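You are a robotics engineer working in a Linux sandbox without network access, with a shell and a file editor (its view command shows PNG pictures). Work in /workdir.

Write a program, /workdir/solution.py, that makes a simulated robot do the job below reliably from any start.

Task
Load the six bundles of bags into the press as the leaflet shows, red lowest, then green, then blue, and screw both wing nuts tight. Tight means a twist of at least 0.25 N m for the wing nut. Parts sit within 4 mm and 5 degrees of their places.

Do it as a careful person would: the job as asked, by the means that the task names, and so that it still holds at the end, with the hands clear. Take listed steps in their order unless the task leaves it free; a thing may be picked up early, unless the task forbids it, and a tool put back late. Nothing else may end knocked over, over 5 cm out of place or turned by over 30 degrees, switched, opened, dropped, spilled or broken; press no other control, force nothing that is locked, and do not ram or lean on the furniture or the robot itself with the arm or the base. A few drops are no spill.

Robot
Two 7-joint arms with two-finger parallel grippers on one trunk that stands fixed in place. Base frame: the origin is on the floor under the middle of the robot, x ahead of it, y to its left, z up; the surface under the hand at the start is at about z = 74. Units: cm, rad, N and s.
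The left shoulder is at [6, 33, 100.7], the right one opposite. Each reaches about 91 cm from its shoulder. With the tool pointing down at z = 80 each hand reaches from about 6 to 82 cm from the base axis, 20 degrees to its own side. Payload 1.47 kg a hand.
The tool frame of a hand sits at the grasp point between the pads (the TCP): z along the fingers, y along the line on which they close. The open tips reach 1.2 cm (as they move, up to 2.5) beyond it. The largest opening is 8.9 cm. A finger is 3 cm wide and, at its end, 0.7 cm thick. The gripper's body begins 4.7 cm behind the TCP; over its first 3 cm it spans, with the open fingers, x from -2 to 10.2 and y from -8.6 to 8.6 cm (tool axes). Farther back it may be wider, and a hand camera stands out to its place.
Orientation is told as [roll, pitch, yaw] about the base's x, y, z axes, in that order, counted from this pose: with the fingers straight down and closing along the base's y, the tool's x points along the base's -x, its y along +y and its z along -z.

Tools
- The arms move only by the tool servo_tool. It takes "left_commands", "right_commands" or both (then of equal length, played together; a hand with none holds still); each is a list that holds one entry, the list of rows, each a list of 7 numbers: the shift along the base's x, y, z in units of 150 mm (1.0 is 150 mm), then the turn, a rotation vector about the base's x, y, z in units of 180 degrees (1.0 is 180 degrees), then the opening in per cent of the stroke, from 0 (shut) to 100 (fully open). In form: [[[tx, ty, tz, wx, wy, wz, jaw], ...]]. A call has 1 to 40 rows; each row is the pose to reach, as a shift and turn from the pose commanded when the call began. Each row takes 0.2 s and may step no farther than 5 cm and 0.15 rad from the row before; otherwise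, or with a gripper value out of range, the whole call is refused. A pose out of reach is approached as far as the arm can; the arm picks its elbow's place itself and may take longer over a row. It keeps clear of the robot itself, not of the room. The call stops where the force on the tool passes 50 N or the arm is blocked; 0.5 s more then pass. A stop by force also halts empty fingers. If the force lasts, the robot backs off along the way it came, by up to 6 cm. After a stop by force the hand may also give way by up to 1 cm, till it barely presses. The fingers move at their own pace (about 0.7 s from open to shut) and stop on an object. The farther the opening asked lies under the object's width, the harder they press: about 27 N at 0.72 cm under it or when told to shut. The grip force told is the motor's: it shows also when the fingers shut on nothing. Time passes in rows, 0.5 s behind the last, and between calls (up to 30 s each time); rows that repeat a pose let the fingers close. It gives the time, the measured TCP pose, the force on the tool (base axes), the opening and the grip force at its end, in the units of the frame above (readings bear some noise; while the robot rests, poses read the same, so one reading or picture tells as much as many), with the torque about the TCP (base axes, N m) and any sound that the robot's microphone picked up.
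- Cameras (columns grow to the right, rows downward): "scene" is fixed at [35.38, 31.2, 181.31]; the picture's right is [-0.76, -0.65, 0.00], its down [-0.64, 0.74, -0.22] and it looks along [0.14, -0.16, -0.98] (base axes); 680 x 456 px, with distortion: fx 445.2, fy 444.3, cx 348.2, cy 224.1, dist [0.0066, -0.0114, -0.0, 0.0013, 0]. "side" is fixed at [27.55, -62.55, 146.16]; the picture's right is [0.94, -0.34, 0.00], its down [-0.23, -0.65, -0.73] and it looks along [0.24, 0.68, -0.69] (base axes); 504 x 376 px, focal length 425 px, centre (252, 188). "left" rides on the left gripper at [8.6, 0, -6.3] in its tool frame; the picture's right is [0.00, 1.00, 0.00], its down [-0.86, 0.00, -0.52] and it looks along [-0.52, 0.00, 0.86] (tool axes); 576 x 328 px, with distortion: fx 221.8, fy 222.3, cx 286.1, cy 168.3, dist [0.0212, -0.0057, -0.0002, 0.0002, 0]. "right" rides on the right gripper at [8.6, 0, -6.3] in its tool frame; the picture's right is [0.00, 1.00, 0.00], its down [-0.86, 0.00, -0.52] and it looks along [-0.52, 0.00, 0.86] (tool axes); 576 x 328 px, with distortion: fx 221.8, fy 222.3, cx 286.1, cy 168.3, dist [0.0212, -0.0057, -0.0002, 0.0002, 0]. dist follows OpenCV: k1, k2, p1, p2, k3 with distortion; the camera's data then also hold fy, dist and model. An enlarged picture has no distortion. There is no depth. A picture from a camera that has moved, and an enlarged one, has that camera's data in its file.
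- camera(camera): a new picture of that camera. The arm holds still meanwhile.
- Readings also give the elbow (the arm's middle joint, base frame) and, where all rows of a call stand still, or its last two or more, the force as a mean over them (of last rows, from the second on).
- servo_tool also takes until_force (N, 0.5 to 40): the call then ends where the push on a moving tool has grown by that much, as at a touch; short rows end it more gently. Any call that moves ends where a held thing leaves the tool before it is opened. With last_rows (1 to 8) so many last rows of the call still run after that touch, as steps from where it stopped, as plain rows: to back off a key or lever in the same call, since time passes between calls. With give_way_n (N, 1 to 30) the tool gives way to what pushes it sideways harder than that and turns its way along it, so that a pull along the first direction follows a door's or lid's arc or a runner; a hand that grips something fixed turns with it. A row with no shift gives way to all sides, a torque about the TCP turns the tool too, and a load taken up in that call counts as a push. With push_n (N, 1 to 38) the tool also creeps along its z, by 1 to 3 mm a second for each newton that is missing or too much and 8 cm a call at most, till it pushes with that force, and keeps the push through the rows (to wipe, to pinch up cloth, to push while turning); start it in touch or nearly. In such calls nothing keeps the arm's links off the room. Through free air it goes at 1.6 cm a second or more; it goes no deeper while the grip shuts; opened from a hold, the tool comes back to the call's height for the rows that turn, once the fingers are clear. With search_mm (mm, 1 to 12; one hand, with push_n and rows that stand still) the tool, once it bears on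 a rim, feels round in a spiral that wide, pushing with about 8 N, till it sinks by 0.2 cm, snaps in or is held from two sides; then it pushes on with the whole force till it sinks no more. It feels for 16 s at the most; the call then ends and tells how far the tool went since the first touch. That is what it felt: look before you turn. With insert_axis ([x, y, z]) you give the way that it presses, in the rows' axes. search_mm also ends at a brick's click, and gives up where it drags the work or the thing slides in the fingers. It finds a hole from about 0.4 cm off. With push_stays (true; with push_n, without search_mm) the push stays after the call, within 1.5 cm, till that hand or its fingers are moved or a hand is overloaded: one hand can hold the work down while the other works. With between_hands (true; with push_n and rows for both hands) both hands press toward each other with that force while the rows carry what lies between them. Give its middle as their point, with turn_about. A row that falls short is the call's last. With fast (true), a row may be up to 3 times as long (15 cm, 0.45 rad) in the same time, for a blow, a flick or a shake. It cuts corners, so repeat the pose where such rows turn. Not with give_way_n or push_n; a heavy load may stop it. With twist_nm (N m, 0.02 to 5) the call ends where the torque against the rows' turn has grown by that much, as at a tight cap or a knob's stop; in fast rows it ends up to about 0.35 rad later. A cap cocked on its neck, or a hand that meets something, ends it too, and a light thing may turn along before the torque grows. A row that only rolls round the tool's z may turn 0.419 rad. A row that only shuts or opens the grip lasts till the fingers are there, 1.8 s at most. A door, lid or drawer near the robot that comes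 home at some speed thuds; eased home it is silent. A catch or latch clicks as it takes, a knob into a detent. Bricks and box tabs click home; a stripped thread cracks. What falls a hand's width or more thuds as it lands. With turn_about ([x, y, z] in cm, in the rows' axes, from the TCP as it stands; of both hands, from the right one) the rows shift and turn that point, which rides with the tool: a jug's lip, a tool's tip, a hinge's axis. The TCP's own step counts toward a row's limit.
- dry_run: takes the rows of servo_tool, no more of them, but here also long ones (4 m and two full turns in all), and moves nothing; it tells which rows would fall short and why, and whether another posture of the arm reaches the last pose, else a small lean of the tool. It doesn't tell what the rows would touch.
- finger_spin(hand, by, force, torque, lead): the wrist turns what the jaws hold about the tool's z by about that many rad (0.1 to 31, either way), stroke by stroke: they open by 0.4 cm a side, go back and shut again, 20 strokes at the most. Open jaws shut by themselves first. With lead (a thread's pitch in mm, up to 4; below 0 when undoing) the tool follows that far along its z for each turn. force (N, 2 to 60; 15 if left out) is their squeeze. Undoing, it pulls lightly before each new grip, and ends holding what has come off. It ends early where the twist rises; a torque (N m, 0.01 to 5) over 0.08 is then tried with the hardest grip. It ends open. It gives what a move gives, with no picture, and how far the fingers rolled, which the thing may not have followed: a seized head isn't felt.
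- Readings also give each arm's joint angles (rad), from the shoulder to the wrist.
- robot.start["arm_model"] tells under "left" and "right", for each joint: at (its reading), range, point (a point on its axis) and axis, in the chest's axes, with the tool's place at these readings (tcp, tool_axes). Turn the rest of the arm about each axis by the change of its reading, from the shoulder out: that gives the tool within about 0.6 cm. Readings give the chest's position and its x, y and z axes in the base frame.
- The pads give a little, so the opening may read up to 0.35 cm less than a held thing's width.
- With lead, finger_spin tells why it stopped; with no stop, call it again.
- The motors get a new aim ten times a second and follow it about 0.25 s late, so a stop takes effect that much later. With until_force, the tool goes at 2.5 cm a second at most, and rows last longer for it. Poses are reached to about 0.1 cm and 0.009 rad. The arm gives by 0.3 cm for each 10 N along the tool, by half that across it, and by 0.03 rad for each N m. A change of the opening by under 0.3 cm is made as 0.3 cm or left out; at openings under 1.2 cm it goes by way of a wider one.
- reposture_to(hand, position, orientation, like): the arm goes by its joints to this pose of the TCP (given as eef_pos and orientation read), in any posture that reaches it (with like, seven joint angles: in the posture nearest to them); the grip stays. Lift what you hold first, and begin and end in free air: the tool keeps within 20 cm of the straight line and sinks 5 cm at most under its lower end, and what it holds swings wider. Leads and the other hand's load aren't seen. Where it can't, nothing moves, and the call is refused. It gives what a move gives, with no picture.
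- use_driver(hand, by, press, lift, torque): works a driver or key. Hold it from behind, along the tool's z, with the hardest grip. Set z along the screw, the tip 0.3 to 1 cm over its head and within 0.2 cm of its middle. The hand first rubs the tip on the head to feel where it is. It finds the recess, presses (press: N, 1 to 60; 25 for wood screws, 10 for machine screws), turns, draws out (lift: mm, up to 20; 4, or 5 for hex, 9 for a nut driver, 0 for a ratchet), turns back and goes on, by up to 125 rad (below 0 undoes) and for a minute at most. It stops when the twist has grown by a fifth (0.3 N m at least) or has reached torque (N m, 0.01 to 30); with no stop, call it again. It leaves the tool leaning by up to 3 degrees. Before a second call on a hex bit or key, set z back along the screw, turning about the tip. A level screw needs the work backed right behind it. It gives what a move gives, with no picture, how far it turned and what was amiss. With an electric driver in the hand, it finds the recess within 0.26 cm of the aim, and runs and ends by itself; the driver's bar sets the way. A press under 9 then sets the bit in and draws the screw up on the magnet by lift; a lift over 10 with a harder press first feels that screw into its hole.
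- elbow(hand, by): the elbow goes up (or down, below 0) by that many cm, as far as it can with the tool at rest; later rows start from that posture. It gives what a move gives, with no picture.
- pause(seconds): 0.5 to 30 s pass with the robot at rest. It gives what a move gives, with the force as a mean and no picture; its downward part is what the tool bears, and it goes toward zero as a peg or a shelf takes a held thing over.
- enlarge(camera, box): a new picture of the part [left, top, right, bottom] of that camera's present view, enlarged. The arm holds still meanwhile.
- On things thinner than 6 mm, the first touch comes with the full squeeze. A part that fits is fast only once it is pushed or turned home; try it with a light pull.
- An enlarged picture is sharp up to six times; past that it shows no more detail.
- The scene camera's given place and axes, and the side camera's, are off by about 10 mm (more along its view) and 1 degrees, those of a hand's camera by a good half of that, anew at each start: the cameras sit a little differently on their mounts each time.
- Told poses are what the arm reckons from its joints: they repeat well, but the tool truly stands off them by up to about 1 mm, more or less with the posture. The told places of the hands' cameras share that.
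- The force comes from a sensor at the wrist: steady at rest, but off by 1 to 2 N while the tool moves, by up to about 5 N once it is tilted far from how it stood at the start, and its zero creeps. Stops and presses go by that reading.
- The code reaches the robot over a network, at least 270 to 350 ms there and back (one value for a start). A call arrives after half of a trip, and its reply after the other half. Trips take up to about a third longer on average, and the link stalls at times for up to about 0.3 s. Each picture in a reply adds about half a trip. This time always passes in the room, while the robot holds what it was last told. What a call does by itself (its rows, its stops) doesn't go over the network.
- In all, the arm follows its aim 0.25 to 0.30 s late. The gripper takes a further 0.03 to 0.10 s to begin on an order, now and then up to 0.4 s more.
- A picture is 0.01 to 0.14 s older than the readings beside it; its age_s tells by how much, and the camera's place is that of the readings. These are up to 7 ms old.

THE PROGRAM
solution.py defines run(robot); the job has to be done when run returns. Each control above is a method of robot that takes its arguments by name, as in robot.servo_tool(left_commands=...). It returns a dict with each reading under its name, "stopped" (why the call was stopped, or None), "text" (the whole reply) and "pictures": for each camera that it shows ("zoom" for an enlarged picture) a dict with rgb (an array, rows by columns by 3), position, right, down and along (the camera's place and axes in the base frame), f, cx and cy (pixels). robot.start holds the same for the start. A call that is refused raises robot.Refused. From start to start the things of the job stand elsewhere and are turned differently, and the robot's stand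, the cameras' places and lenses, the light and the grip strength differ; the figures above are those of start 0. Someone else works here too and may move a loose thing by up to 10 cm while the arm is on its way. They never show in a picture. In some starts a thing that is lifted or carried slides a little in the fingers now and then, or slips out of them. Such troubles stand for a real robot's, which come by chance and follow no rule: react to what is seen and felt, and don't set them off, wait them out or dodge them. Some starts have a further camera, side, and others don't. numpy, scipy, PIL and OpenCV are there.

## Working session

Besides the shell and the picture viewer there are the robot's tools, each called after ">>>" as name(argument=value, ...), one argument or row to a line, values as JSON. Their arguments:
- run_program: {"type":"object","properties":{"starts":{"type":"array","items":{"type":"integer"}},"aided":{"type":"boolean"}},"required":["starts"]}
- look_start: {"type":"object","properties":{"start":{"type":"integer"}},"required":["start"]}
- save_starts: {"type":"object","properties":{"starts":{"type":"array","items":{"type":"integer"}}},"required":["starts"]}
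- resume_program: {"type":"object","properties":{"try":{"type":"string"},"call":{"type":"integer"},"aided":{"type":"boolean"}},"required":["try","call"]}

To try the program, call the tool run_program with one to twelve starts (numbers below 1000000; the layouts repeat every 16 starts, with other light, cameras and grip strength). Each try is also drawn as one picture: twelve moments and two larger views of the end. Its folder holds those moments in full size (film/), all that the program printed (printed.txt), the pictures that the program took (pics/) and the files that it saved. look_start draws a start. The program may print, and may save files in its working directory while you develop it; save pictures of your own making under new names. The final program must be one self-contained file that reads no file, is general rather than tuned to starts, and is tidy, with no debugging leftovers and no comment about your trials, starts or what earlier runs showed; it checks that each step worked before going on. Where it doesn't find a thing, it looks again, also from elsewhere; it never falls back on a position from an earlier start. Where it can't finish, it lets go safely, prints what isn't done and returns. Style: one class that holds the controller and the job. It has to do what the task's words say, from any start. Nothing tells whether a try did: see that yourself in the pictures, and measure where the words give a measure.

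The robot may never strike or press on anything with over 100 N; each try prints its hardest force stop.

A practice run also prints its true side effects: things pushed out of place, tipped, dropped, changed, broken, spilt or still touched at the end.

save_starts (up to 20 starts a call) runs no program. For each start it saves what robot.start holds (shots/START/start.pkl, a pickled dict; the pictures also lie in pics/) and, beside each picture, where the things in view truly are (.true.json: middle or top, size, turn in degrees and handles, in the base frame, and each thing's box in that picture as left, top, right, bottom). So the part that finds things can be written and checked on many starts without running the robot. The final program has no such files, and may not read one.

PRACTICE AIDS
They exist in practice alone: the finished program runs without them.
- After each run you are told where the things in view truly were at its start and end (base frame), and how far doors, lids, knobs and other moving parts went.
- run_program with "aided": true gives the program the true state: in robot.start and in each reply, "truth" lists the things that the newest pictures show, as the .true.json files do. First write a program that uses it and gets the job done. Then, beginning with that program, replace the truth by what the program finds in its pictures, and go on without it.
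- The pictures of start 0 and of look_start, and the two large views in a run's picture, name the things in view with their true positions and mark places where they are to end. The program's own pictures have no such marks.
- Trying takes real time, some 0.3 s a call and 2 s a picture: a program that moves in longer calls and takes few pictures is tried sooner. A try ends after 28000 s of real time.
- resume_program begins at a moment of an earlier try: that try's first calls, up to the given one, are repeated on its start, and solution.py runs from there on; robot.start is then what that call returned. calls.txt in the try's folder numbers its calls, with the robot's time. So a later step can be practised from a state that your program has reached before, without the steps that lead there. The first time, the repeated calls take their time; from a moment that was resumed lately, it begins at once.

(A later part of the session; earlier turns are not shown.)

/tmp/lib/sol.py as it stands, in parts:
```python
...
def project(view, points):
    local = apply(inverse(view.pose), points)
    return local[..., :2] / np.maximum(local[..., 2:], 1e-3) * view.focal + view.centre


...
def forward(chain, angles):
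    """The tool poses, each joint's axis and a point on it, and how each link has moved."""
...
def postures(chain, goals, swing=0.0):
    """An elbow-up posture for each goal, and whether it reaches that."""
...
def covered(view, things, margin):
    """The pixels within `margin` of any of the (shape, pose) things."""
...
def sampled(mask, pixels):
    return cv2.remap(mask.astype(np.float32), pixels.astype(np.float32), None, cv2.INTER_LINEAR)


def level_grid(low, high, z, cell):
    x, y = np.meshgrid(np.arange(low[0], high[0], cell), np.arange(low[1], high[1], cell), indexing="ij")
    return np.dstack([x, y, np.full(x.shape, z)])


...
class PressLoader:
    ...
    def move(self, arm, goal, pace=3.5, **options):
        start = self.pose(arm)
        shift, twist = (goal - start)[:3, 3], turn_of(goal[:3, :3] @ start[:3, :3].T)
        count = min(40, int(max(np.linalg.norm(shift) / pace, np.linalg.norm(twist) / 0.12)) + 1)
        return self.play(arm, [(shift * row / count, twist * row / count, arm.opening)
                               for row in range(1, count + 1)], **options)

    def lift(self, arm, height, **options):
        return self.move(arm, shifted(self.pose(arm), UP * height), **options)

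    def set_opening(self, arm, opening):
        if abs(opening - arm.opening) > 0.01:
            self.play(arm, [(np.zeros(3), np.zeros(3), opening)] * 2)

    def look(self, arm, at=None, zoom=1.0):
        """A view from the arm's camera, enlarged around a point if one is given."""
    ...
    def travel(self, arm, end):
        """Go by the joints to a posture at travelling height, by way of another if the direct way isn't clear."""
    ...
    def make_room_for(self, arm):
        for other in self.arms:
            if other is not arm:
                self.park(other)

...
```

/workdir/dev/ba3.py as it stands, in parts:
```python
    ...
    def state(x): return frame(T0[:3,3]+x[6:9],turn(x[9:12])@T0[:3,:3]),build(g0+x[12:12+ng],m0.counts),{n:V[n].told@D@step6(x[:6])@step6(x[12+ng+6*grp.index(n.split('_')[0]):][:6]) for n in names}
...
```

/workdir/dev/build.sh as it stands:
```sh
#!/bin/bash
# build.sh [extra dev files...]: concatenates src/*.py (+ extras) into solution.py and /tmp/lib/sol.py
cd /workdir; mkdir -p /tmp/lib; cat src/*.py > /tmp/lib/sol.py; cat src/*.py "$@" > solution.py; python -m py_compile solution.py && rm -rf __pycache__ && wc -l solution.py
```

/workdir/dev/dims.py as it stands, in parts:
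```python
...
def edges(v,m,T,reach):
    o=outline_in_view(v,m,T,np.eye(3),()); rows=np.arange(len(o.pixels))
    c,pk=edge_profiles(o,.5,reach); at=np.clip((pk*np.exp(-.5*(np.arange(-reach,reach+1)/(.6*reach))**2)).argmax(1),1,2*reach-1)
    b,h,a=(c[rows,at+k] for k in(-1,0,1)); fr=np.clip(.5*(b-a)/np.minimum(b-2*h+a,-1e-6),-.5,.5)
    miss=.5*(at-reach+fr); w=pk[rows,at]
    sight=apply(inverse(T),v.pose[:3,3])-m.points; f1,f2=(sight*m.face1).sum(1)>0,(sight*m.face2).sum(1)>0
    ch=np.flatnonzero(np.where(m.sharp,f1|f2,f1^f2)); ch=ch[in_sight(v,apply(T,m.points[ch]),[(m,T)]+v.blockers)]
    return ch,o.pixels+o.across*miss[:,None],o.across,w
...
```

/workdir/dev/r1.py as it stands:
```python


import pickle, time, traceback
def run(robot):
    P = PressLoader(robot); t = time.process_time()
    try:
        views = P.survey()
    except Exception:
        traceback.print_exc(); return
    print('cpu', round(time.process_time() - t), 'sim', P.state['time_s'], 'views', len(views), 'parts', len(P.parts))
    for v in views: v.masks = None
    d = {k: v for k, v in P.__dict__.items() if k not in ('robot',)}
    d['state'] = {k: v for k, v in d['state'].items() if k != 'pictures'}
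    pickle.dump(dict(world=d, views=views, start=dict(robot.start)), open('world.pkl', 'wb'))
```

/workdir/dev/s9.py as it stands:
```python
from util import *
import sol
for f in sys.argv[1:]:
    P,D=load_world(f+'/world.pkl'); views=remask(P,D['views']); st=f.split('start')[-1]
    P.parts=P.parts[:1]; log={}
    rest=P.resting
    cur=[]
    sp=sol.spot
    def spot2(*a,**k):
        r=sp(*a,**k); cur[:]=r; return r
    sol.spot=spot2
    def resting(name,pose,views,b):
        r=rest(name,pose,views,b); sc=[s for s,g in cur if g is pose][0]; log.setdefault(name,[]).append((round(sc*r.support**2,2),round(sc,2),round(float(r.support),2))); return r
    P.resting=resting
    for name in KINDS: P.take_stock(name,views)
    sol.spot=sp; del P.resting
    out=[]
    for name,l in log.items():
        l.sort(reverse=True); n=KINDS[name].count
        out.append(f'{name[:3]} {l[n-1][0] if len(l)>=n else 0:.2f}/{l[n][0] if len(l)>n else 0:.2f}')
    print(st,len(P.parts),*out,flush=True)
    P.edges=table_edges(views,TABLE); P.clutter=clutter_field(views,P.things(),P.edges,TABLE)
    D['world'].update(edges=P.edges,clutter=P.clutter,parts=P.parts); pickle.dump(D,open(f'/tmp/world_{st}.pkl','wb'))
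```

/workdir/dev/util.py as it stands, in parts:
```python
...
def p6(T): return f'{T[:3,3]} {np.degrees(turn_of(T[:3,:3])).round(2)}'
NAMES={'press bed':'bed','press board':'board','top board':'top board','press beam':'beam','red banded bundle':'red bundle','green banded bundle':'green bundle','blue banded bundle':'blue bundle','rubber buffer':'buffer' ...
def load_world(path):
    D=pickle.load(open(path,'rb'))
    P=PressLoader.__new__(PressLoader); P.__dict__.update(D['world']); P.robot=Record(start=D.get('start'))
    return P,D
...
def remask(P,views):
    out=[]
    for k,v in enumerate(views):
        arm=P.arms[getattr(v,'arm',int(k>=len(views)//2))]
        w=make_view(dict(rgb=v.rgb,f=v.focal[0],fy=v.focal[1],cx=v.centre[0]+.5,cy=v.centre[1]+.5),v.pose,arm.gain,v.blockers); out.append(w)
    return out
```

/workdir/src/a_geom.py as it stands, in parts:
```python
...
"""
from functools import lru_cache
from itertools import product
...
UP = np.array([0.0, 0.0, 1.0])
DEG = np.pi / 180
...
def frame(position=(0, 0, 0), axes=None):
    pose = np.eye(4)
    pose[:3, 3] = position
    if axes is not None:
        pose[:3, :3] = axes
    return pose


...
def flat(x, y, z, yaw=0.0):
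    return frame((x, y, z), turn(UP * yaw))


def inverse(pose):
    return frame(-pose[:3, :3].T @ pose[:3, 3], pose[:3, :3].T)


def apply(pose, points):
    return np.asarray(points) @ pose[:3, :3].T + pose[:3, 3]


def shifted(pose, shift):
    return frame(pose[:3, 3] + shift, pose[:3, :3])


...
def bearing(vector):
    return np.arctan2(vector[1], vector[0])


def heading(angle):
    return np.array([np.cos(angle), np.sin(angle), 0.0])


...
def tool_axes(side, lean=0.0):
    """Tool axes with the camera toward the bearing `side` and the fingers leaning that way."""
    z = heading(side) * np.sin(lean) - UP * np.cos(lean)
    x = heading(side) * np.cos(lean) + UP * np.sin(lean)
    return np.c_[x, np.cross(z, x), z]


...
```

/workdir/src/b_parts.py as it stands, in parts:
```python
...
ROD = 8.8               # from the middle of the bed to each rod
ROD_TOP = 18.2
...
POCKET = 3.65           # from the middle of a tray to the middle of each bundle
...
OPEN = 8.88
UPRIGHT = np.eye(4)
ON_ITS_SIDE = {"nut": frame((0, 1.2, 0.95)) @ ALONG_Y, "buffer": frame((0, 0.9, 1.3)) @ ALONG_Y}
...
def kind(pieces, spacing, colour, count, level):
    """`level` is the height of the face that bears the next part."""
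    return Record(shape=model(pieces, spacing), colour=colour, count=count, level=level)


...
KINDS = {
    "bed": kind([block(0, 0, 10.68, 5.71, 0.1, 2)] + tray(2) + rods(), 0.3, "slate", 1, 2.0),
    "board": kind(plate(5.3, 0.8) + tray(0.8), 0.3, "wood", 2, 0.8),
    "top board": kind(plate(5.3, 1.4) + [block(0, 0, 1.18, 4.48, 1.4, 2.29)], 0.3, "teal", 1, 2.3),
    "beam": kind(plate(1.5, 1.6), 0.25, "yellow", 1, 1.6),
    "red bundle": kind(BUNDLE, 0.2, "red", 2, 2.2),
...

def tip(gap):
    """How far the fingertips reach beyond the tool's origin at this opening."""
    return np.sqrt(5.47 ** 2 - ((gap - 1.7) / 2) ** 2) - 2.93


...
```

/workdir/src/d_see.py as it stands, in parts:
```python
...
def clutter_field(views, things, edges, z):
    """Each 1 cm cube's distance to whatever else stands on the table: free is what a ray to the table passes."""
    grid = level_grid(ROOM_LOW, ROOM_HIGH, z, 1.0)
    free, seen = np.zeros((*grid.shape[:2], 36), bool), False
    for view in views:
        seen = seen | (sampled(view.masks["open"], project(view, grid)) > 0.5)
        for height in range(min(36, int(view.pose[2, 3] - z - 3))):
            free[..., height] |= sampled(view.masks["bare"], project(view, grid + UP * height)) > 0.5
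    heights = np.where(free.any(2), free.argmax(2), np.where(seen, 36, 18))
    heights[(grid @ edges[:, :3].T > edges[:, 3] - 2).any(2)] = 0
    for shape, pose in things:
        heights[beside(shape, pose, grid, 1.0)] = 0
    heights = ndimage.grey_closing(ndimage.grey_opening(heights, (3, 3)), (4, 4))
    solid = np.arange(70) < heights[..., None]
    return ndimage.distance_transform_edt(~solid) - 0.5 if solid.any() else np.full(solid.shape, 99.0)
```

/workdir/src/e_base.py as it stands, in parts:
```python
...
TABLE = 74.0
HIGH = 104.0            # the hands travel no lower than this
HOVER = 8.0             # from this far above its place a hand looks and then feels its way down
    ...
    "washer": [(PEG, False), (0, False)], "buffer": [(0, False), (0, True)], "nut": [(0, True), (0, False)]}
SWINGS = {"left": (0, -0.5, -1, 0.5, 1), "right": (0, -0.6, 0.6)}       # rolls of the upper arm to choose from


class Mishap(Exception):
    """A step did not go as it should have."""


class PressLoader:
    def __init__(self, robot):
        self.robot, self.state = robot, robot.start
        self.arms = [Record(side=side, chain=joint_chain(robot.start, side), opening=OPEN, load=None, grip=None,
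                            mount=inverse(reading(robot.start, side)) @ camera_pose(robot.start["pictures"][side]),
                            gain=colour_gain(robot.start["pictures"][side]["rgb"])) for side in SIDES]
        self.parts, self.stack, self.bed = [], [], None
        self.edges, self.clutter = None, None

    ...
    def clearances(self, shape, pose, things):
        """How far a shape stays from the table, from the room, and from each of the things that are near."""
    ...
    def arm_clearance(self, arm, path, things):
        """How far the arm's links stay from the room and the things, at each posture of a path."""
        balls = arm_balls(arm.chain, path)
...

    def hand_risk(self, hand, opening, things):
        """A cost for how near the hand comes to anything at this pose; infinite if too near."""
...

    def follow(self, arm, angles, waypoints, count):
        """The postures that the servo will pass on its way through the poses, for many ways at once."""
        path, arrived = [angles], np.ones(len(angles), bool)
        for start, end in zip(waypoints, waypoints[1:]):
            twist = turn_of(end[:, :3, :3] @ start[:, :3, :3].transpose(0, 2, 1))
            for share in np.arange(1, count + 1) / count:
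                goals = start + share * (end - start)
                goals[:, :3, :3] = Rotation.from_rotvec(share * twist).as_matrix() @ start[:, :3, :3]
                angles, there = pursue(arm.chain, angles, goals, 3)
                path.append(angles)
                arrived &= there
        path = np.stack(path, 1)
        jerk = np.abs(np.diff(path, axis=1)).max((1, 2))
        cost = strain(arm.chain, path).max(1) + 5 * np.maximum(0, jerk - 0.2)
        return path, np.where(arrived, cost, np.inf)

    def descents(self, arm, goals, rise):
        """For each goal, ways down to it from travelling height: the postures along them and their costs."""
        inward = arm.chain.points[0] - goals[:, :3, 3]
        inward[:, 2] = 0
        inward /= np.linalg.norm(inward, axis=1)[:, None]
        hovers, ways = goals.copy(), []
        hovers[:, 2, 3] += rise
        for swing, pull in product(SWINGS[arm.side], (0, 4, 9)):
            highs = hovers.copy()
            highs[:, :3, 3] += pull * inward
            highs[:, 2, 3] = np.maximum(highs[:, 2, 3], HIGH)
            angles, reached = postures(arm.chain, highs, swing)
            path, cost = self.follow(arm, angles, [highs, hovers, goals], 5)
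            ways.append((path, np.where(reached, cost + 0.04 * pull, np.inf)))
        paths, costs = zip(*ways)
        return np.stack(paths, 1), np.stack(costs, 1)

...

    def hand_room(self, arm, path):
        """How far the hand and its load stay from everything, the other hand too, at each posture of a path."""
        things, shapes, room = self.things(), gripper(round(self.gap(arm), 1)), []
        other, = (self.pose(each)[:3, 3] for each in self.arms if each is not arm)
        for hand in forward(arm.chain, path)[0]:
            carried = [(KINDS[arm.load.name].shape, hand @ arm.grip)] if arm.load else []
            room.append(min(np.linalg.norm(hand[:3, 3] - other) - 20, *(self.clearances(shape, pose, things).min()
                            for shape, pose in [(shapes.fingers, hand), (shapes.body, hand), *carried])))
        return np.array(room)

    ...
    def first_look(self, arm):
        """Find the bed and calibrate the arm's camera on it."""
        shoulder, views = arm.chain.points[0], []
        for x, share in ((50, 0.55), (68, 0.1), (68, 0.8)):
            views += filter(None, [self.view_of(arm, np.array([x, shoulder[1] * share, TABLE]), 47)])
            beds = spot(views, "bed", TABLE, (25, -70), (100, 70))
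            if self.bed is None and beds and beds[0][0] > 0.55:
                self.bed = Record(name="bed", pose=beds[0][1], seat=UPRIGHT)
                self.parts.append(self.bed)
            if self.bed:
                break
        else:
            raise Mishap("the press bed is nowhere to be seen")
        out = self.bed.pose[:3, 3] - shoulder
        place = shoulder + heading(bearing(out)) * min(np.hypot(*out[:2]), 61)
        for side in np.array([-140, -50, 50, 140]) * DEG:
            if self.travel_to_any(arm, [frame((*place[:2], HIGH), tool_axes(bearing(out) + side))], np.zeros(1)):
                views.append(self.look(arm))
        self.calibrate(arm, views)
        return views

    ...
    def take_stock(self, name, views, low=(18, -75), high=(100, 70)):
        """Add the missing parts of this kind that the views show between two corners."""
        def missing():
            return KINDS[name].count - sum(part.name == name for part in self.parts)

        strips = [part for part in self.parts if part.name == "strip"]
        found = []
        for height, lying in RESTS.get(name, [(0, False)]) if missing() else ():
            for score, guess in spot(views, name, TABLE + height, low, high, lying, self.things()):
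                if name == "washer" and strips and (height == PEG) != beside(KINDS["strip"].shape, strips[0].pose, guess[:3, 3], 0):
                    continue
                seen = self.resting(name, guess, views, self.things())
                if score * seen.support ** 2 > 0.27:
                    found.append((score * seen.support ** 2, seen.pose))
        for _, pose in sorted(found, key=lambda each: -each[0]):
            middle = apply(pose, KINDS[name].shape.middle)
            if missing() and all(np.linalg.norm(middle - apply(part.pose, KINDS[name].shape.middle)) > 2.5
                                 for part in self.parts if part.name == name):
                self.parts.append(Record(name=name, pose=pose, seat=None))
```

```bash
cd /workdir && python - <<'E'
p='src/b_parts.py'; s=open(p).read()
s=s.replace('''def tip(gap):''','''def hold(height, width, depth, sides, offsets=(0,), leans=(-35, -20, 0, 20, 31, 42, 52)):
    """How a part is held: the pads meet its axis at this height and reach `depth` lower.

    The camera may stand at any of the `sides` (degrees from the part's x), the hold be offset that way.
    """
    return Record(point=UP * height, width=width, depth=depth, sides=np.array(sides) * DEG, offsets=offsets,
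                  leans=np.array(leans) * DEG)


HOLDS = {               # by colour, and by whether the part lies on its side
    **{(colour, False): hold(1.75, 4.96, 0.7, (90, 270), (-3, -1.5, 0, 1.5, 3)) for colour in ("red", "green", "blue")},
    ("wood", False): hold(1.3, 1.95, 0.42, (90, 270), (-1.5, 0, 1.5)),
    ("teal", False): hold(1.9, 2.36, 0.42, (90, 270), (-1.5, 0, 1.5)),
    ("yellow", False): hold(0.95, 3.0, 0.7, (0, 180), (-3, -1.5, 0, 1.5, 3)),
    ("black", False): hold(1.1, 2.6, 0.75, range(0, 360, 20)),
    ("black", True): hold(1.0, 2.6, 0.9, (90, 270), (-0.5, 0, 0.5)),
    ("white", False): hold(0.15, 3.0, 0.55, range(0, 360, 20)),
    ("brass", False): hold(0.7, 1.9, 0.45, (0, 180), leans=(0,)),
    ("brass", True): hold(1.42, 4.92, 0.7, (90, 270), (-0.5, 0, 0.5)),
}


def lies(pose):
    return pose[2, 2] < 0.5


def tip(gap):''')
s+='''

def grasps(pose, how, floor):
    """The hand poses that hold a part at this pose, and their costs. A leaning hand holds with the pads' corners."""
    point, hands, costs = apply(pose, how.point), [], []
    depth = min(how.depth, point[2] - floor - 0.06)
    for side, lean, offset in product(how.sides + bearing(pose[:3, 0]), how.leans, how.offsets):
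        slope, axes = abs(np.sin(lean)), tool_axes(side, lean)
        from_edge = min(1.5, 0.45 * depth / max(slope, 1e-6))
        contact = (np.sign(lean) * (from_edge - 1.5), 0, tip(how.width) - (depth - from_edge * slope) / np.cos(lean))
        hands.append(frame(point + offset * heading(side) - axes @ contact, axes))
        costs.append(1.5 * lean ** 2 + 0.15 * abs(offset))
    return np.array(hands), np.array(costs)
'''
open(p,'w').write(s)

p='src/e_base.py'; s=open(p).read()
i=s.index('    def descents('); j=s.index('    def hand_room(')
s=s[:i]+'''    def descents(self, arm, goals, rise, asides):
        """For each goal, ways down to it from travelling height: the postures along them and their costs."""
        inward = (arm.chain.points[0] - goals[:, :3, 3]) * (1, 1, 0)
        inward /= np.linalg.norm(inward, axis=1)[:, None]
        hovers = goals.copy()
        hovers[:, 2, 3] += rise
        lookouts = hovers.copy()
        lookouts[:, :3, 3] += asides
        variants = list(product(SWINGS[arm.side], (0, 4, 9)))
        paths, costs = np.zeros((len(goals), len(variants), 13, 7)), np.full((len(goals), len(variants)), np.inf)
        for number, (swing, pull) in enumerate(variants):
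            highs = lookouts.copy()
            highs[:, :3, 3] += pull * inward
            highs[:, 2, 3] = np.maximum(highs[:, 2, 3], HIGH)
            angles, reached = postures(arm.chain, highs, swing)
            if reached.any():
                waypoints = [poses[reached] for poses in (highs, lookouts, hovers, goals)]
                paths[reached, number], cost = self.follow(arm, angles[reached], waypoints, (5, 2, 5))
                costs[reached, number] = cost + 0.04 * pull
        return paths, costs

    def way_finder(self, arm, goals, rise, opening, things, load=None, asides=0):
        """The least costs that the goals may have, and a function that gives a goal's true cost and clear way."""
        _, first, index = np.unique(goals.reshape(-1, 16).round(2) + 0.0, axis=0, return_index=True, return_inverse=True)
        goals, asides, index = goals[first], (np.zeros((len(goals), 3)) + asides)[first], index.ravel()
        paths, costs = self.descents(arm, goals, rise, asides)

        def risk_along(hands):
            worst = 0
            for hand in hands:
                worst = max(worst, self.hand_risk(hand, opening, things)) if worst < np.inf else worst
            return worst

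        @lru_cache(None)
        def clear_way(number, grip):
            best, goal = Record(cost=np.inf), goals[number]
            risk = self.hand_risk(goal, opening, things)
            if risk < np.inf:
                risk += risk_along(shifted(goal, UP * height) for height in np.linspace(0, rise, int(rise / 2) + 1)[1:])
            for variant in np.argsort(costs[number]):
                cost, path = costs[number, variant] + risk, paths[number, variant]
                if not cost < best.cost:
                    break
                room = self.arm_clearance(arm, path, things).min()
                cost += 0.5 * max(0, 4 - room)
                if room > 1.2 and cost < best.cost:
                    hands = forward(arm.chain, path[:6])[0]
                    cost += risk_along(hands[::-1])
                    if cost < best.cost and (load is None or all(
                            self.clearances(load, hand @ np.reshape(grip, (4, 4)), things).min() > 0.8 for hand in hands)):
                        best = Record(cost=cost, path=path, high=hands[0], goal=goal, rise=rise, aside=asides[number])
            return best

        def way(number, grip=UPRIGHT):
            return clear_way(index[number], tuple(grip.ravel().round(2)))

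        return costs.min(1)[index], way

'''+s[j:]
s=s.replace('''    def follow(self, arm, angles, waypoints, count):''','''    def follow(self, arm, angles, waypoints, counts):''')
s=s.replace('''        for start, end in zip(waypoints, waypoints[1:]):
            twist''','''        for start, end, count in zip(waypoints, waypoints[1:], counts):
            twist''')
s=s.replace("if score * seen.support ** 2 > 0.27:","if score * seen.support ** 2 > 0.4:")
s=s.replace("opening=OPEN, load=None, grip=None,","opening=OPEN, load=None, grip=None, way=None,")
open(p,'w').write(s)
E
cat > src/f_plan.py <<'E'

    # ------------------------------------------------------------ choosing what to carry, how and where

    def loose(self, name=None):
        return [part for part in self.parts if part.seat is None and part.name != "strip" and name in (None, part.name)]

    def seat_place(self, seat, threaded):
        """A place in the press: `seat` is the part's pose in the bed's frame."""
        rise = ROD_TOP + 2.5 - seat[2, 3] if threaded else HOVER
        return Record(pose=self.bed.pose @ seat, seat=seat, threaded=threaded, rise=rise, cost=0.0)

    def table_places(self, part):
        """A few free places on the table, handy for both arms, where the part may wait."""
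        shape, things, places, chosen = KINDS[part.name].shape, self.things(part), [], []
        rest = ON_ITS_SIDE[part.name] if lies(part.pose) else UPRIGHT
        handy, along = self.bed.pose[:3, 3] - (14, 0, 0), bearing(self.bed.pose[:3, 0])
        points = level_grid((30, -40), (66, 50), TABLE, 3).reshape(-1, 3)
        for point in points[np.argsort(np.linalg.norm(points - handy, axis=1))]:
            if len(chosen) < 4 and all(np.linalg.norm(point - other) > 11 for other in chosen + [part.pose[:3, 3]]):
                for angle in np.arange(8) * np.pi / 4:
                    pose = flat(*point, along + angle) @ rest
                    if self.clearances(shape, pose, things)[1:].min() > 2:
                        chosen += [] if any(point is other for other in chosen) else [point]
                        places.append(Record(pose=pose, seat=None, threaded=False, rise=HOVER,
                                             cost=0.05 * np.linalg.norm(point - handy) + abs(np.sin(angle))))
        return places

    def asides(self, arm, name, goals):
        """How far beside the rods a plate has to hover so that the camera sees their tips."""
        across = self.bed.pose[:3, 1] * {"board": 6, "top board": 6, "beam": 4}.get(name, 0)
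        away = -goals[:, :3, 0] - 0.3 * heading(bearing(self.bed.pose[:3, 3] - arm.chain.points[0]))
        return np.sign(away @ across)[:, None] * across

    def carrying_options(self, arm, part, places):
        """Every way for this arm to bring the part to one of the places: (least cost, function that works it out)."""
        shape, things = KINDS[part.name].shape, self.things(part)
        if arm.load is part:
            how, grips, bounds = arm.hold, [arm.grip], np.zeros(1)
        else:
            how = HOLDS[KINDS[part.name].colour, lies(part.pose)]
            hands, costs = grasps(part.pose, how, TABLE)
            bounds, pick = self.way_finder(arm, hands, HOVER, how.width + 1.2, things)
            grips, bounds = [inverse(hand) @ part.pose for hand in hands], bounds + costs
        pairs = [(number, place, place.pose @ inverse(grips[number]))
                 for number in np.flatnonzero(np.isfinite(bounds)) for place in places]
        pairs = [pair for pair in pairs if pair[2][2, 2] < 0.1]
        if not pairs:
            return []
        goals = np.array([goal for _, _, goal in pairs])
        put_bounds, put = self.way_finder(arm, goals, places[0].rise, how.width + 0.6, things, shape,
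                                          self.asides(arm, part.name, goals) * places[0].threaded)

        def work_out(pair):
            number, place, _ = pairs[pair]
            plan = Record(arm=arm, part=part, hold=how, grip=grips[number], place=place, cost=place.cost)
            if arm.load is not part:
                plan.pick = pick(number)
                plan.cost += costs[number] + plan.pick.cost
            if plan.cost < np.inf:
                plan.put = put(pair, plan.grip)
                plan.cost += plan.put.cost
            return plan

        return [(bounds[number] + place.cost + put_bounds[pair], partial(work_out, pair))
                for pair, (number, place, _) in enumerate(pairs)]

    def best_plan(self, parts, places):
        """The best way to bring one of the parts to one of the places; None if there is none."""
        options, best = [], Record(cost=np.inf)
        for part, arm in product(parts, self.arms):
            strays = [(KINDS[other.name].shape, other.pose) for other in self.loose() if other is not part]
            free = [place for place in places if self.clearances(KINDS[part.name].shape, place.pose, strays)[2:].min(initial=9) > 0]
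            if all(each.load is None for each in self.arms) or arm.load is part:
                options += self.carrying_options(arm, part, free)
        for bound, work_out in sorted(options, key=lambda option: option[0]):
            if not bound + 0.5 < best.cost:
                break
            best = min(best, work_out(), key=lambda plan: plan.cost)
        return best if best.cost < np.inf else None

    def next_places(self, name):
        """The free seats for the next part of this kind."""
        alike = [part for part in self.stack if part.name == name]
        paired = KINDS[name].count == 2 and name != "board"
        below = self.stack[-1 - len(alike) * paired]
        level = below.seat[2, 3] + KINDS[below.name].level
        sides = (0,) if not paired else (-np.sign(alike[0].seat[0, 3]),) if alike else (-1, 1)
        spacing, turns = (POCKET, 2) if "bundle" in name else (ROD, 18 if paired else 2)
        return [self.seat_place(flat(side * spacing, 0, level, 2 * np.pi * k / turns), "bundle" not in name)
                for side in sides for k in range(turns)]
E
sed -i 's/from functools import lru_cache/from functools import lru_cache, partial/' src/a_geom.py
python - <<'E'
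p='/workdir/src/e_base.py'; s=open(p).read()
s=s.replace('''                self.parts.append(self.bed)
''','''                self.parts, self.stack = [self.bed], [self.bed]
''')
s=s.replace('''SWINGS = {''','''ORDER = ["red bundle", "red bundle", "board", "green bundle", "green bundle", "board", "blue bundle", "blue bundle",
         "top board", "beam", "buffer", "buffer", "washer", "washer"]
SWINGS = {''')
open(p,'w').write(s)
E
dev/build.sh dev/r1.py; cd dev; cat > p1.py <<'E'
from util import *
def desc(pl):
    h=pl.pick.goal; lean=np.degrees(np.arcsin(h[2,0]))
    return f"{pl.arm.side[0]}{pl.cost:.1f}/{lean:.0f}"
for st in sys.argv[1:]:
    P,D=load_world(f'/tmp/world_{st}.pkl'); P.stack=[P.bed]; out=[]; t0=time.time()
    for name in ORDER:
        for attempt in range(3):
            pl=P.best_plan(P.loose(name),P.next_places(name))
            if pl:
                pl.part.pose,pl.part.seat=pl.place.pose,pl.place.seat; P.stack.append(pl.part); out.append(name[:3]+' '+desc(pl)); break
            part=P.loose(name)[0]
            pl=P.best_plan([part],P.table_places(part))
            if not pl:
                out.append(f'** {name} STUCK {part.pose[:2,3].round()} {np.degrees(bearing(part.pose[:3,0])):.0f} **'); pc=P.next_places(name)[0]; part.pose,part.seat=pc.pose,pc.seat; P.stack.append(part); break
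            out.append(f'[move {name[:3]} {desc(pl)} {part.pose[:2,3].round()}->{pl.place.pose[:2,3]}]'); part.pose=pl.place.pose
    print(st,f'{time.time()-t0:.0f}s',' | '.join(out),flush=True)
    pickle.dump(dict(world={k:v for k,v in P.__dict__.items() if k!='robot'},start=D['start']),open(f'/tmp/stacked_{st}.pkl','wb'))
E
export OMP_NUM_THREADS=1; (timeout 500 python p1.py 0 > /tmp/o1 2>&1 & timeout 500 python p1.py 1 > /tmp/o2 2>&1; wait); cat /tmp/o1 /tmp/o2
```

```text
1145 solution.py
0 70s red l2.9/31 | ** red bundle STUCK [63. 48.] 90 ** | boa l0.3/0 | gre r3.0/31 | gre l3.3/20 | boa l0.0/0 | blu r2.5/31 | ** blue bundle STUCK [64. 26.] 87 ** | top l0.2/0 | ** beam STUCK [74. 36.] 88 ** | ** buffer STUCK [74.  8.] -1 ** | ** buffer STUCK [74. 18.] -0 ** | was r0.8/20 | was r1.4/31
1 81s red r2.6/-35 | red l5.2/-20 | boa l0.4/0 | gre l4.6/-20 | ** green bundle STUCK [75.  8.] 1 ** | boa r0.7/31 | blu r3.3/20 | ** blue bundle STUCK [64. 44.] 90 ** | top l0.3/20 | bea l1.5/20 | buf l1.6/0 | buf r1.7/20 | was r0.8/20 | was r1.5/42
```

```bash
cd /workdir/dev; cat > s11.py <<'E'
from util import *
for st,(y0,y1) in ((0,(4,38)),(7,(-12,20)),(3,(-18,16))):
    P,D=load_world(f'/tmp/world_{st}.pkl'); V=[D['views'][k] for k in (0,1,4,5)]
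    res=[]
    for x0 in np.arange(78,83,.5):
        for ang in range(40,80,2):
            u,y=np.meshgrid(np.arange(1,20,.25),np.arange(y0,y1,.25)); a=ang*DEG
            g=np.dstack([x0+u*np.cos(a),y,74+u*np.sin(a)]); ims=[];ms=[]
            for v in V:
                px=project(v,g); ims.append(sampled(cv2.GaussianBlur(v.rgb[...,1],(0,0),1),px)); ms.append(sampled(~covered(v,v.blockers,.3),px)>.99)
            c=[np.corrcoef(ims[i][m],ims[j][m])[0,1] for i in range(4) for j in range(i) if (m:=ms[i]&ms[j]).sum()>800]
            res.append((round(np.mean(c),3),x0,ang))
    H=(P.clutter<0).sum(2); print(st,sorted(res)[-3:],[10+int(np.argmax(H[60:,int(y)+90]>0))+60 for y in (y0+2,(y0+y1)/2,y1-2)])
E
python s11.py; cat ../runs/011_start0/calls.txt | tail -3
cat > dev_common.py <<'E'


import pickle, time, traceback, os
np.set_printoptions(precision=2, suppress=True, linewidth=170)
def restore(robot, path):
    D = pickle.load(open(path, 'rb'))
    P = PressLoader.__new__(PressLoader); P.__dict__.update(D['world'])
    now = robot.start
    class Proxy:
        start = D['start']
        def __getattr__(s, k): return getattr(robot, k)
    P.robot = Proxy()
    P.state = robot.pause(seconds=0.5)
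    return P
def ft(P, arm): return np.array(P.state[arm.side + '_ft_force']), np.array(P.state[arm.side + '_ft_torque'])
E
cat > x1.py <<'E'
def run(robot):
    P = restore(robot, '/tmp/world_0.pkl'); P.stack = [P.bed]
    for a in P.arms: a.way = None
    arm = P.arms[0]; part = [p for p in P.loose('red bundle') if p.pose[1, 3] > 0][0]
    goals = []
    for side, lean in product(np.array([90, 270]) * DEG, np.array([-35, -25, 0, 30, 45, 52]) * DEG):
        ax = tool_axes(side, lean); goals.append(frame(apply(part.pose, (0, 0, 2.2)) - ax @ (-1.5 * np.sign(lean), 0, tip(3)), ax))
    b, way = P.way_finder(arm, np.array(goals), HOVER, 3, P.things(part))
    ways = [way(k) for k in range(len(goals))]; print(np.array([w.cost for w in ways]))
    w = min(ways, key=lambda w: w.cost)
    P.make_room_for(arm); P.set_opening(arm, 3); P.travel(arm, w.path[0]); print(P.angles(arm) - w.path[0])
    P.move(arm, shifted(w.goal, UP * 2)); P.look(arm)
    print(P.move(arm, shifted(w.goal, -UP * .5), until_force=3), P.pose(arm)[:3, 3] - w.goal[:3, 3], ft(P, arm))
    for k in range(3):
        P.move(arm, shifted(P.pose(arm), (0, -1, 0)), pace=.5, push_n=4, insert_axis=[0, 0, -1]); print(P.pose(arm)[:3, 3] - w.goal[:3, 3], ft(P, arm), P.state['stopped'])
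    print(P.state['text'])
    P.lift(arm, 6); P.look(arm)
E
cd ..; dev/build.sh dev/dev_common.py dev/x1.py
```

```text
0 [(np.float64(0.949), np.float64(78.0), 58), (np.float64(0.961), np.float64(78.5), 62), (np.float64(0.971), np.float64(78.0), 60)] [79, 79, 79]
7 [(np.float64(0.969), np.float64(79.0), 58), (np.float64(0.977), np.float64(79.5), 62), (np.float64(0.986), np.float64(79.0), 60)] [80, 80, 80]
3 [(np.float64(0.973), np.float64(79.5), 62), (np.float64(0.974), np.float64(79.0), 62), (np.float64(0.981), np.float64(79.0), 60)] [79, 80, 80]
28 61.2 s camera
29 63.8 s reposture_to
30 64.1 s camera
1163 solution.py
```

>>> resume_program(
  try="runs/011_start0",
  call=30,
)

```text
start 0: the program ran to its end; ended at 86 s after 12 calls; force stops 0; side effects: none; picture: runs/013_start0/film.png
truly, at the start (base frame, cm): press bed middle [63.4, 10.9, 83.1], turned -85.0 degrees; red banded bundle middle [62.8, 47.6, 75.1], turned 90.0 degrees; red banded bundle middle [59.4, -16.8, 75.1], turned 83.0 degrees; press board middle [43.3, 35.3, 74.8], turned 105.0 degrees; green banded bundle middle [60.2, -7.4, 75.1], turned -109.0 degrees; green banded bundle middle [59.5, 36.5, 75.1], turned -46.0 degrees; press board middle [36.0, -20.0, 74.8], turned 129.0 degrees; blue banded bundle middle [63.6, 26.4, 75.1], turned -93.0 degrees; blue banded bundle middle [67.3, -26.2, 75.1], turned 0.0 degrees; top board middle [40.8, 10.2, 75.1], turned -126.0 degrees; press beam middle [74.3, 35.8, 74.8], turned -92.0 degrees; rubber buffer middle [73.9, 17.6, 74.9], turned 142.0 degrees; rubber buffer middle [73.7, 8.2, 74.9], turned 12.0 degrees; washer middle [74.6, -6.3, 75.9], turned -90.0 degrees; washer middle [74.6, -12.3, 75.9],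 turned -90.0 degrees; wing nut middle [84.9, -7.7, 74.9], turned 64.0 degrees
truly, at the end (base frame, cm): press bed middle [63.4, 10.9, 83.1], turned -85.0 degrees; red banded bundle middle [62.8, 44.8, 75.1], turned 94.0 degrees; red banded bundle middle [59.4, -16.8, 75.1], turned 83.0 degrees; press board middle [43.3, 35.3, 74.8], turned 105.0 degrees; green banded bundle middle [60.2, -7.4, 75.1], turned -109.0 degrees; green banded bundle middle [59.5, 36.5, 75.1], turned -46.0 degrees; press board middle [36.0, -20.0, 74.8], turned 129.0 degrees; blue banded bundle middle [63.6, 26.4, 75.1], turned -93.0 degrees; blue banded bundle middle [67.3, -26.2, 75.1], turned 0.0 degrees; top board middle [40.8, 10.2, 75.1], turned -126.0 degrees; press beam middle [74.3, 35.8, 74.8], turned -92.0 degrees; rubber buffer middle [73.9, 17.6, 74.9], turned 142.0 degrees; rubber buffer middle [73.7, 8.2, 74.9], turned 12.0 degrees; washer middle [74.6, -6.3, 75.9], turned -90.0 degrees; washer middle [74.6, -12.3, 75.9], turned -90.0 degrees; wing nut middle [84.9, -7.7, 74.9], turned 64.0 degrees
[ inf  inf  inf  inf 0.18 0.86 0.12 0.15  inf  inf  inf  inf]
[-0.04  0.    0.05 -0.01 -0.01  0.01  0.  ]
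True [ 0.01 -0.06  0.05] (array([-0.2,  0.1,  0.7]), array([-0.03, -0.06, -0.02]))
[-0.03 -0.93  0.02] (array([0. , 2.1, 3.6]), array([-0.01,  0.01, -0.05])) None
[ 0.   -1.88  0.03] (array([-0.7,  2.2,  4.1]), array([ 0.  ,  0.03, -0.02])) None
[ 0.   -3.01  0.03] (array([-0.5,  2.1,  3.8]), array([ 0.  , -0.02, -0.06])) None
time_s: 83.8
left_eef_pos: [62.89, 44.52, 79.11]
left_orientation: [-0.002, -0.617, 1.574]
left_ft_force: [-0.5, 2.1, 3.8]
left_ft_torque: [0.0, -0.02, -0.06]
left_finger_gap: 2.96
left_grip_force: 0.0
left_joint angles: [0.044, 0.627, -0.066, 1.772, -0.768, 0.902, -1.04]
left_elbow: [27.39, 32.4, 121.41]
right_eef_pos: [29.98, -37.96, 109.99]
right_orientation: [0.002, 0.003, 3.14]
right_ft_force: [-0.1, 0.0, -0.1]
right_ft_torque: [0.0, -0.01, 0.01]
right_finger_gap: 8.88
right_grip_force: 0.2
right_joint angles: [-0.185, -0.784, -0.01, 2.304, -0.009, 1.62, -0.192]
right_elbow: [-10.69, -29.91, 125.1]
left joints allow a turn about the tool's z of: [2.094, -5.061]
chest position: [-0.01, -0.02, 100.72]
chest axes: [[1.0, 0.0, 0.0001], [0.0, 1.0, 0.0], [-0.0001, 0.0, 1.0]]
```

```bash
cd /workdir
python - <<'E'
p='src/d_see.py'; s=open(p).read()
s=s.replace('''    """Each 1 cm cube's distance to whatever else stands on the table: free is what a ray to the table passes."""''','''    """Each 1 cm cube's distance to whatever else stands on the table: free is what a ray to the table passes.

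    What reaches back to the far wall is taken to lean on it, as the leaflets do.
    """''')
s=s.replace('''    solid = np.arange(70) < heights[..., None]
''','''    leaning = np.cumprod(((heights > 0) | (grid @ edges[0, :3] > edges[0, 3] - 6))[::-1], 0)[::-1]
    heights = np.where(leaning, np.minimum(heights, 1.5 + 1.8 * np.cumsum(leaning, 0)), heights)
    solid = np.arange(70) < heights[..., None]
''')
open(p,'w').write(s)

p='src/e_base.py'; s=open(p).read()
s=s.replace('''ORDER = ["red bundle", "red bundle", "board", "green bundle", "green bundle", "board", "blue bundle", "blue bundle",
         "top board", "beam", "buffer", "buffer", "washer", "washer"]
''','')
s=s.replace('''        for number, (swing, pull) in enumerate(variants):
            highs = lookouts.copy()
            highs[:, :3, 3] += pull * inward
            highs[:, 2, 3] = np.maximum(highs[:, 2, 3], HIGH)
            angles, reached = postures(arm.chain, highs, swing)
            if reached.any():
                waypoints = [poses[reached] for poses in (highs, lookouts, hovers, goals)]
                paths[reached, number], cost = self.follow(arm, angles[reached], waypoints, (5, 2, 5))
                costs[reached, number] = cost + 0.04 * pull
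        return paths, costs
''','''        which, variant = np.nonzero(postures(arm.chain, goals)[1][:, None] & np.ones(len(variants), bool))
        if len(which):
            swings, pulls = np.array(variants)[variant].T
            highs = lookouts[which]
            highs[:, :3, 3] += pulls[:, None] * inward[which]
            highs[:, 2, 3] = np.maximum(highs[:, 2, 3], HIGH)
            angles, reached = postures(arm.chain, highs, swings)
            path, cost = self.follow(arm, angles, [highs, lookouts[which], hovers[which], goals[which]], (5, 2, 5))
            paths[which, variant], costs[which, variant] = path, np.where(reached, cost + 0.04 * pulls, np.inf)
        return paths, costs
''')
open(p,'w').write(s)

p='src/b_parts.py'; s=open(p).read()
s=s.replace('''def hold(height''','''def layers():
    """The press from the bed up: each layer's kind of part and its seats in the bed's frame."""
    level, found = KINDS["bed"].level, []
    for name, spacing in (("red bundle", POCKET), ("board", 0), ("green bundle", POCKET), ("board", 0), ("blue bundle", POCKET),
                          ("top board", 0), ("beam", 0), ("buffer", ROD), ("washer", ROD), ("nut", ROD)):
        found.append(Record(name=name, seats=[flat(x, 0, level) for x in sorted({-spacing, spacing})]))
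        level += KINDS[name].level
    return found


LAYERS = layers()


def hold(height''')
open(p,'w').write(s)

p='src/f_plan.py'; s=open(p).read()
i=s.index('    def best_plan(')
s=s[:i]+'''    def best_plan(self, parts, places):
        """The best way to bring one of the parts to one of the places; None if there is none."""
        options = []
        for part, arm in product(parts, self.arms):
            strays = [(KINDS[other.name].shape, other.pose) for other in self.loose() if other is not part]
            free = [place for place in places if self.clearances(KINDS[part.name].shape, place.pose, strays)[2:].min(initial=9) > 0]
            if all(each.load is None for each in self.arms) or arm.load is part:
                options += self.carrying_options(arm, part, free)
        return cheapest(options)

    def can_pick(self, name, pose, things):
        """Whether a part at this pose could be picked up with some ease from among these things."""
        how = HOLDS[KINDS[name].colour, lies(pose)]
        hands, _ = grasps(pose, how, TABLE)
        for arm in sorted(self.arms, key=lambda arm: np.linalg.norm(arm.chain.points[0] - pose[:3, 3])):
            bounds, way = self.way_finder(arm, hands, HOVER, how.width + 1.2, things)
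            if any(way(number).cost < EASY for number in np.argsort(bounds) if bounds[number] < EASY):
                return True
        return False

    def things_at_its_turn(self, part):
        """What will stand about when the part is due: the stack so far, and the parts that come after it."""
        names = [layer.name for layer in LAYERS]
        turn_due = len(names) - 1 - names[::-1].index(part.name)
        gone = [other for other in self.loose() if other.name not in names[turn_due:]]
        return self.things(part, *gone, *self.stack[1:]) + [(KINDS[layer.name].shape, self.bed.pose @ seat)
                                                            for layer in LAYERS[:turn_due] for seat in layer.seats]

    def dragging_plan(self, part):
        """How to slide a part, with the fingertips on its top, to where it can be picked up; None if there's no way."""
        shape, things = KINDS[part.name].shape, self.things(part)
        top = apply(part.pose, shape.middle) + UP * shape.size[2] / 2
        leans = np.array([-35, -20, 0, 20, 35, 45, 55]) * DEG
        hands = np.array([frame(top - axes @ (-1.5 * np.sign(lean), 0, tip(PINCHED)), axes)
                          for side, lean in product(np.arange(16) * np.pi / 8, leans) for axes in [tool_axes(side, lean)]])
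        ways = []
        for arm in self.arms:
            bounds, way = self.way_finder(arm, hands, HOVER, PINCHED, things)
            ways += [(bounds[number], arm, partial(way, number)) for number in np.flatnonzero(np.isfinite(bounds))]
        if lies(part.pose) or shape.radius < 4 or not ways:
            return None
        needed = min(0.6, self.clearances(shape, part.pose, things)[1:].min() - 0.1)
        home = bearing(self.bed.pose[:3, 3] * (0, 1, 0) - top)
        for length, angle in product((2, 4, 6, 9, 12, 16), np.array([0, 1, -1, 2, -2, 3, -3, 4, -4]) * 25 * DEG):
            shift = length * heading(home + angle)
            steps = np.linspace(0, shift, length + 1)[1:]
            if (all(self.clearances(shape, shifted(part.pose, step), things)[1:].min() > needed for step in steps)
                    and self.can_pick(part.name, shifted(part.pose, shift), things)):
                def work_out(arm, way):
                    press = way()
                    if press.cost == np.inf:
                        return press
                    end = shifted(press.goal, shift)
                    path, cost = self.follow(arm, press.path[-1:], [pose[None] for pose in (
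                        press.goal, end, shifted(end, UP * HOVER), press.high)], (6, 3, 5))
                    risk = max(self.hand_risk(hand, PINCHED, things) for hand in forward(arm.chain, path[0])[0])
                    clear = self.arm_clearance(arm, path[0], things).min() > 1.2
                    return Record(arm=arm, part=part, press=press, shift=shift, cost=press.cost + cost[0] + risk if clear else np.inf)

                plan = cheapest([(bound, partial(work_out, arm, way)) for bound, arm, way in ways])
                if plan:
                    return plan
        return None

    def free_seats(self, layer):
        return [seat for seat in layer.seats if not any(np.allclose(part.seat[:3, 3], seat[:3, 3]) for part in self.stack)]

    def places_in(self, layer):
        """The free seats of a layer, at every turn that fits."""
        turns = 18 if layer.name in ("buffer", "washer") else 2
        return [self.seat_place(seat @ flat(0, 0, 0, 2 * np.pi * k / turns), "bundle" not in layer.name)
                for seat in self.free_seats(layer) for k in range(turns)]
'''
s=s.replace('''                    if self.clearances(shape, pose, things)[1:].min() > 2:
                        chosen += [] if any(point is other for other in chosen) else [point]
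                        places.append(Record(pose=pose, seat=None, threaded=False, rise=HOVER,
                                             cost=0.05 * np.linalg.norm(point - handy) + abs(np.sin(angle))))
''','''                    if self.clearances(shape, pose, things)[1:].min() > 2.2:
                        here.append(Record(pose=pose, seat=None, threaded=False, rise=HOVER,
                                           cost=0.05 * np.linalg.norm(point - handy) + abs(np.sin(angle))))
                if here and self.can_pick(part.name, here[0].pose, later):
                    chosen.append(point)
                    places += here
''')
s=s.replace('''                for angle in np.arange(8) * np.pi / 4:
                    pose = flat(*point''','''                here = []
                for angle in np.arange(8) * np.pi / 4:
                    pose = flat(*point''')
s=s.replace('''        rest = ON_ITS_SIDE[part.name] if lies(part.pose) else UPRIGHT
        handy''','''        rest, later = ON_ITS_SIDE[part.name] if lies(part.pose) else UPRIGHT, self.things_at_its_turn(part)
        handy''')
s=s.replace("if len(chosen) < 4 and","if len(chosen) < 3 and")
open(p,'w').write(s)

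p='src/e_base.py'; s=open(p).read()
s=s.replace('''class Mishap(''','''def cheapest(options):
    """Of (least cost, function that works out a plan), the plan that is about the cheapest; None if none is good."""
    best = Record(cost=np.inf)
    for bound, work_out in sorted(options, key=lambda option: option[0]):
        if not bound + 0.5 < best.cost:
            break
        best = min(best, work_out(), key=lambda plan: plan.cost)
    return best if best.cost < np.inf else None


class Mishap(''')
s=s.replace('''SIDES = ''','''PINCHED = 1.3           # the opening for dragging a part
EASY = 5.0              # a way that costs less is neither cramped nor strained
SIDES = ''')
open(p,'w').write(s)
E
dev/build.sh dev/r1.py; cd dev; cat > s12.py <<'E'
from util import *
for st in sys.argv[1:]:
    P,D=load_world(f'/tmp/world_{st}.pkl'); views=remask(P,D['views'])
    P.clutter=clutter_field(views,P.things(),P.edges,TABLE); D['world'].update(clutter=P.clutter,stack=[P.bed])
    for a in P.arms: a.way=None
    pickle.dump(D,open(f'/tmp/world_{st}.pkl','wb'))
E
cat > p1.py <<'E'
from util import *
def desc(pl):
    h=pl.pick.goal; lean=np.degrees(np.arcsin(h[2,0]))
    return f"{pl.arm.side[0]}{pl.cost:.1f}/{lean:.0f}"
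def short(p): return f'{p.name[:3]}({p.pose[0,3]:.0f},{p.pose[1,3]:.0f})'
def shift_it(P,part,out):
    pl=P.best_plan([part],P.table_places(part)) if P.can_pick(part.name,part.pose,P.things(part)) else None
    if pl:
        s=short(part); part.pose=pl.place.pose; out.append(f'[move {s} {desc(pl)}->{short(part)}]'); return True
    pl=P.dragging_plan(part)
    if pl:
        s=short(part); part.pose=shifted(part.pose,pl.shift); out.append(f'[drag {s} {pl.cost:.1f}->{short(part)}]'); return True
    out.append(f'**STUCK {short(part)}**'); return False
for st in sys.argv[1:]:
    P,D=load_world(f'/tmp/world_{st}.pkl'); out=[]; t0=time.time()
    for part in P.loose():
        later=P.things_at_its_turn(part)
        if np.linalg.norm((part.pose-P.bed.pose)[:2,3])<28 and not P.can_pick(part.name,part.pose,later):
            out.append('early'); shift_it(P,part,out)
    out.append(f'{time.time()-t0:.0f}s')
    for layer in LAYERS[:-1]:
      while P.free_seats(layer):
        name=layer.name
        for attempt in range(4):
            pl=P.best_plan(P.loose(name),P.places_in(layer))
            if pl and pl.cost<9:
                pl.part.pose,pl.part.seat=pl.place.pose,pl.place.seat; P.stack.append(pl.part); out.append(name[:3]+' '+desc(pl)); break
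            part=P.loose(name)[0]
            if not shift_it(P,part,out) or attempt==3:
                pc=P.places_in(layer)[0]; part.pose,part.seat=pc.pose,pc.seat; P.stack.append(part); out.append(f'forced({pl and pl.cost})'); break
    print(st,f'{time.time()-t0:.0f}s',' '.join(out),flush=True)
    pickle.dump(dict(world={k:v for k,v in P.__dict__.items() if k!='robot'},start=D['start']),open(f'/tmp/stacked_{st}.pkl','wb'))
E
export OMP_NUM_THREADS=1 OPENBLAS_NUM_THREADS=1; python s12.py 0 1 2 3 4 5 6 7 8 9 10 11 12 13 14; (timeout 450 python p1.py 0 3 9 > /tmp/o1 2>&1 & timeout 450 python p1.py 1 7 14 > /tmp/o2 2>&1; wait); cat /tmp/o1 /tmp/o2
```

```text
1224 solution.py
0 94s early [move blu(64,26) l4.0/31->blu(48,2)] early [move buf(74,8) l2.8/20->buf(54,11)] early [move buf(74,18) l2.2/-20->buf(36,20)] early **STUCK nut(84,-7)** 29s red l2.9/31 **STUCK red(63,48)** forced(None) boa l0.3/0 gre r3.0/31 gre l3.3/31 boa l0.0/0 blu r2.5/31 blu l2.8/31 top l0.2/0 bea l4.7/20 buf l1.7/-20 buf r2.1/-20 was r0.8/20 was r1.4/31
3 78s 2s red r4.3/42 [drag red(64,42) 0.4->red(66,39)] [move red(66,39) l4.5/0->red(36,-4)] red l3.1/31 boa l0.2/20 gre l4.3/-20 [drag gre(56,-40) 0.1->gre(55,-38)] gre r5.8/-35 boa l1.2/-20 blu r2.4/31 blu l2.9/20 top r0.4/20 bea l3.1/31 buf r1.7/-20 buf l1.7/-20 was r1.0/20 was r4.5/42
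9 56s early [move buf(72,10) l1.6/-20->buf(48,2)] 12s red r2.7/31 red l4.6/20 boa l0.5/0 gre r3.5/-20 gre l3.8/20 boa l0.7/-20 **STUCK blu(88,37)** forced(None) [drag blu(83,-31) 0.3->blu(82,-29)] blu r4.4/31 top l0.2/0 bea l1.4/0 buf r1.7/-20 buf r8.7/52 was r0.8/20 was r1.0/20
1 81s early **STUCK gre(75,8)** 6s red r2.6/-35 red l5.2/-20 boa l0.4/0 gre l4.6/-20 **STUCK gre(75,8)** forced(None) boa r0.7/31 blu r3.3/20 [drag blu(64,44) 0.4->blu(63,38)] blu l6.2/-20 top l0.3/20 bea l1.5/20 buf l1.6/0 buf r1.7/20 was r0.8/20 was r1.4/31
7 85s early [move buf(76,-2) l5.4/20->buf(39,5)] 11s red l3.0/31 red r5.5/42 boa l0.2/20 [drag gre(88,-29) 1.6->gre(79,-42)] gre r4.2/42 [drag gre(65,41) 0.3->gre(64,40)] gre l6.5/20 boa l0.7/20 blu r2.8/-20 blu r3.5/42 top l0.4/0 bea l1.7/20 buf l1.7/20 buf l1.7/-20 was r0.8/20 was r1.2/31
14 57s 2s red r3.5/20 red l5.0/20 boa l0.3/0 gre l5.0/20 gre r6.2/52 boa l0.0/0 blu r2.4/42 blu l6.9/-20 top l0.2/0 bea l3.7/31 buf l1.7/-20 buf l3.0/0 was r0.9/20 was r1.5/42
```

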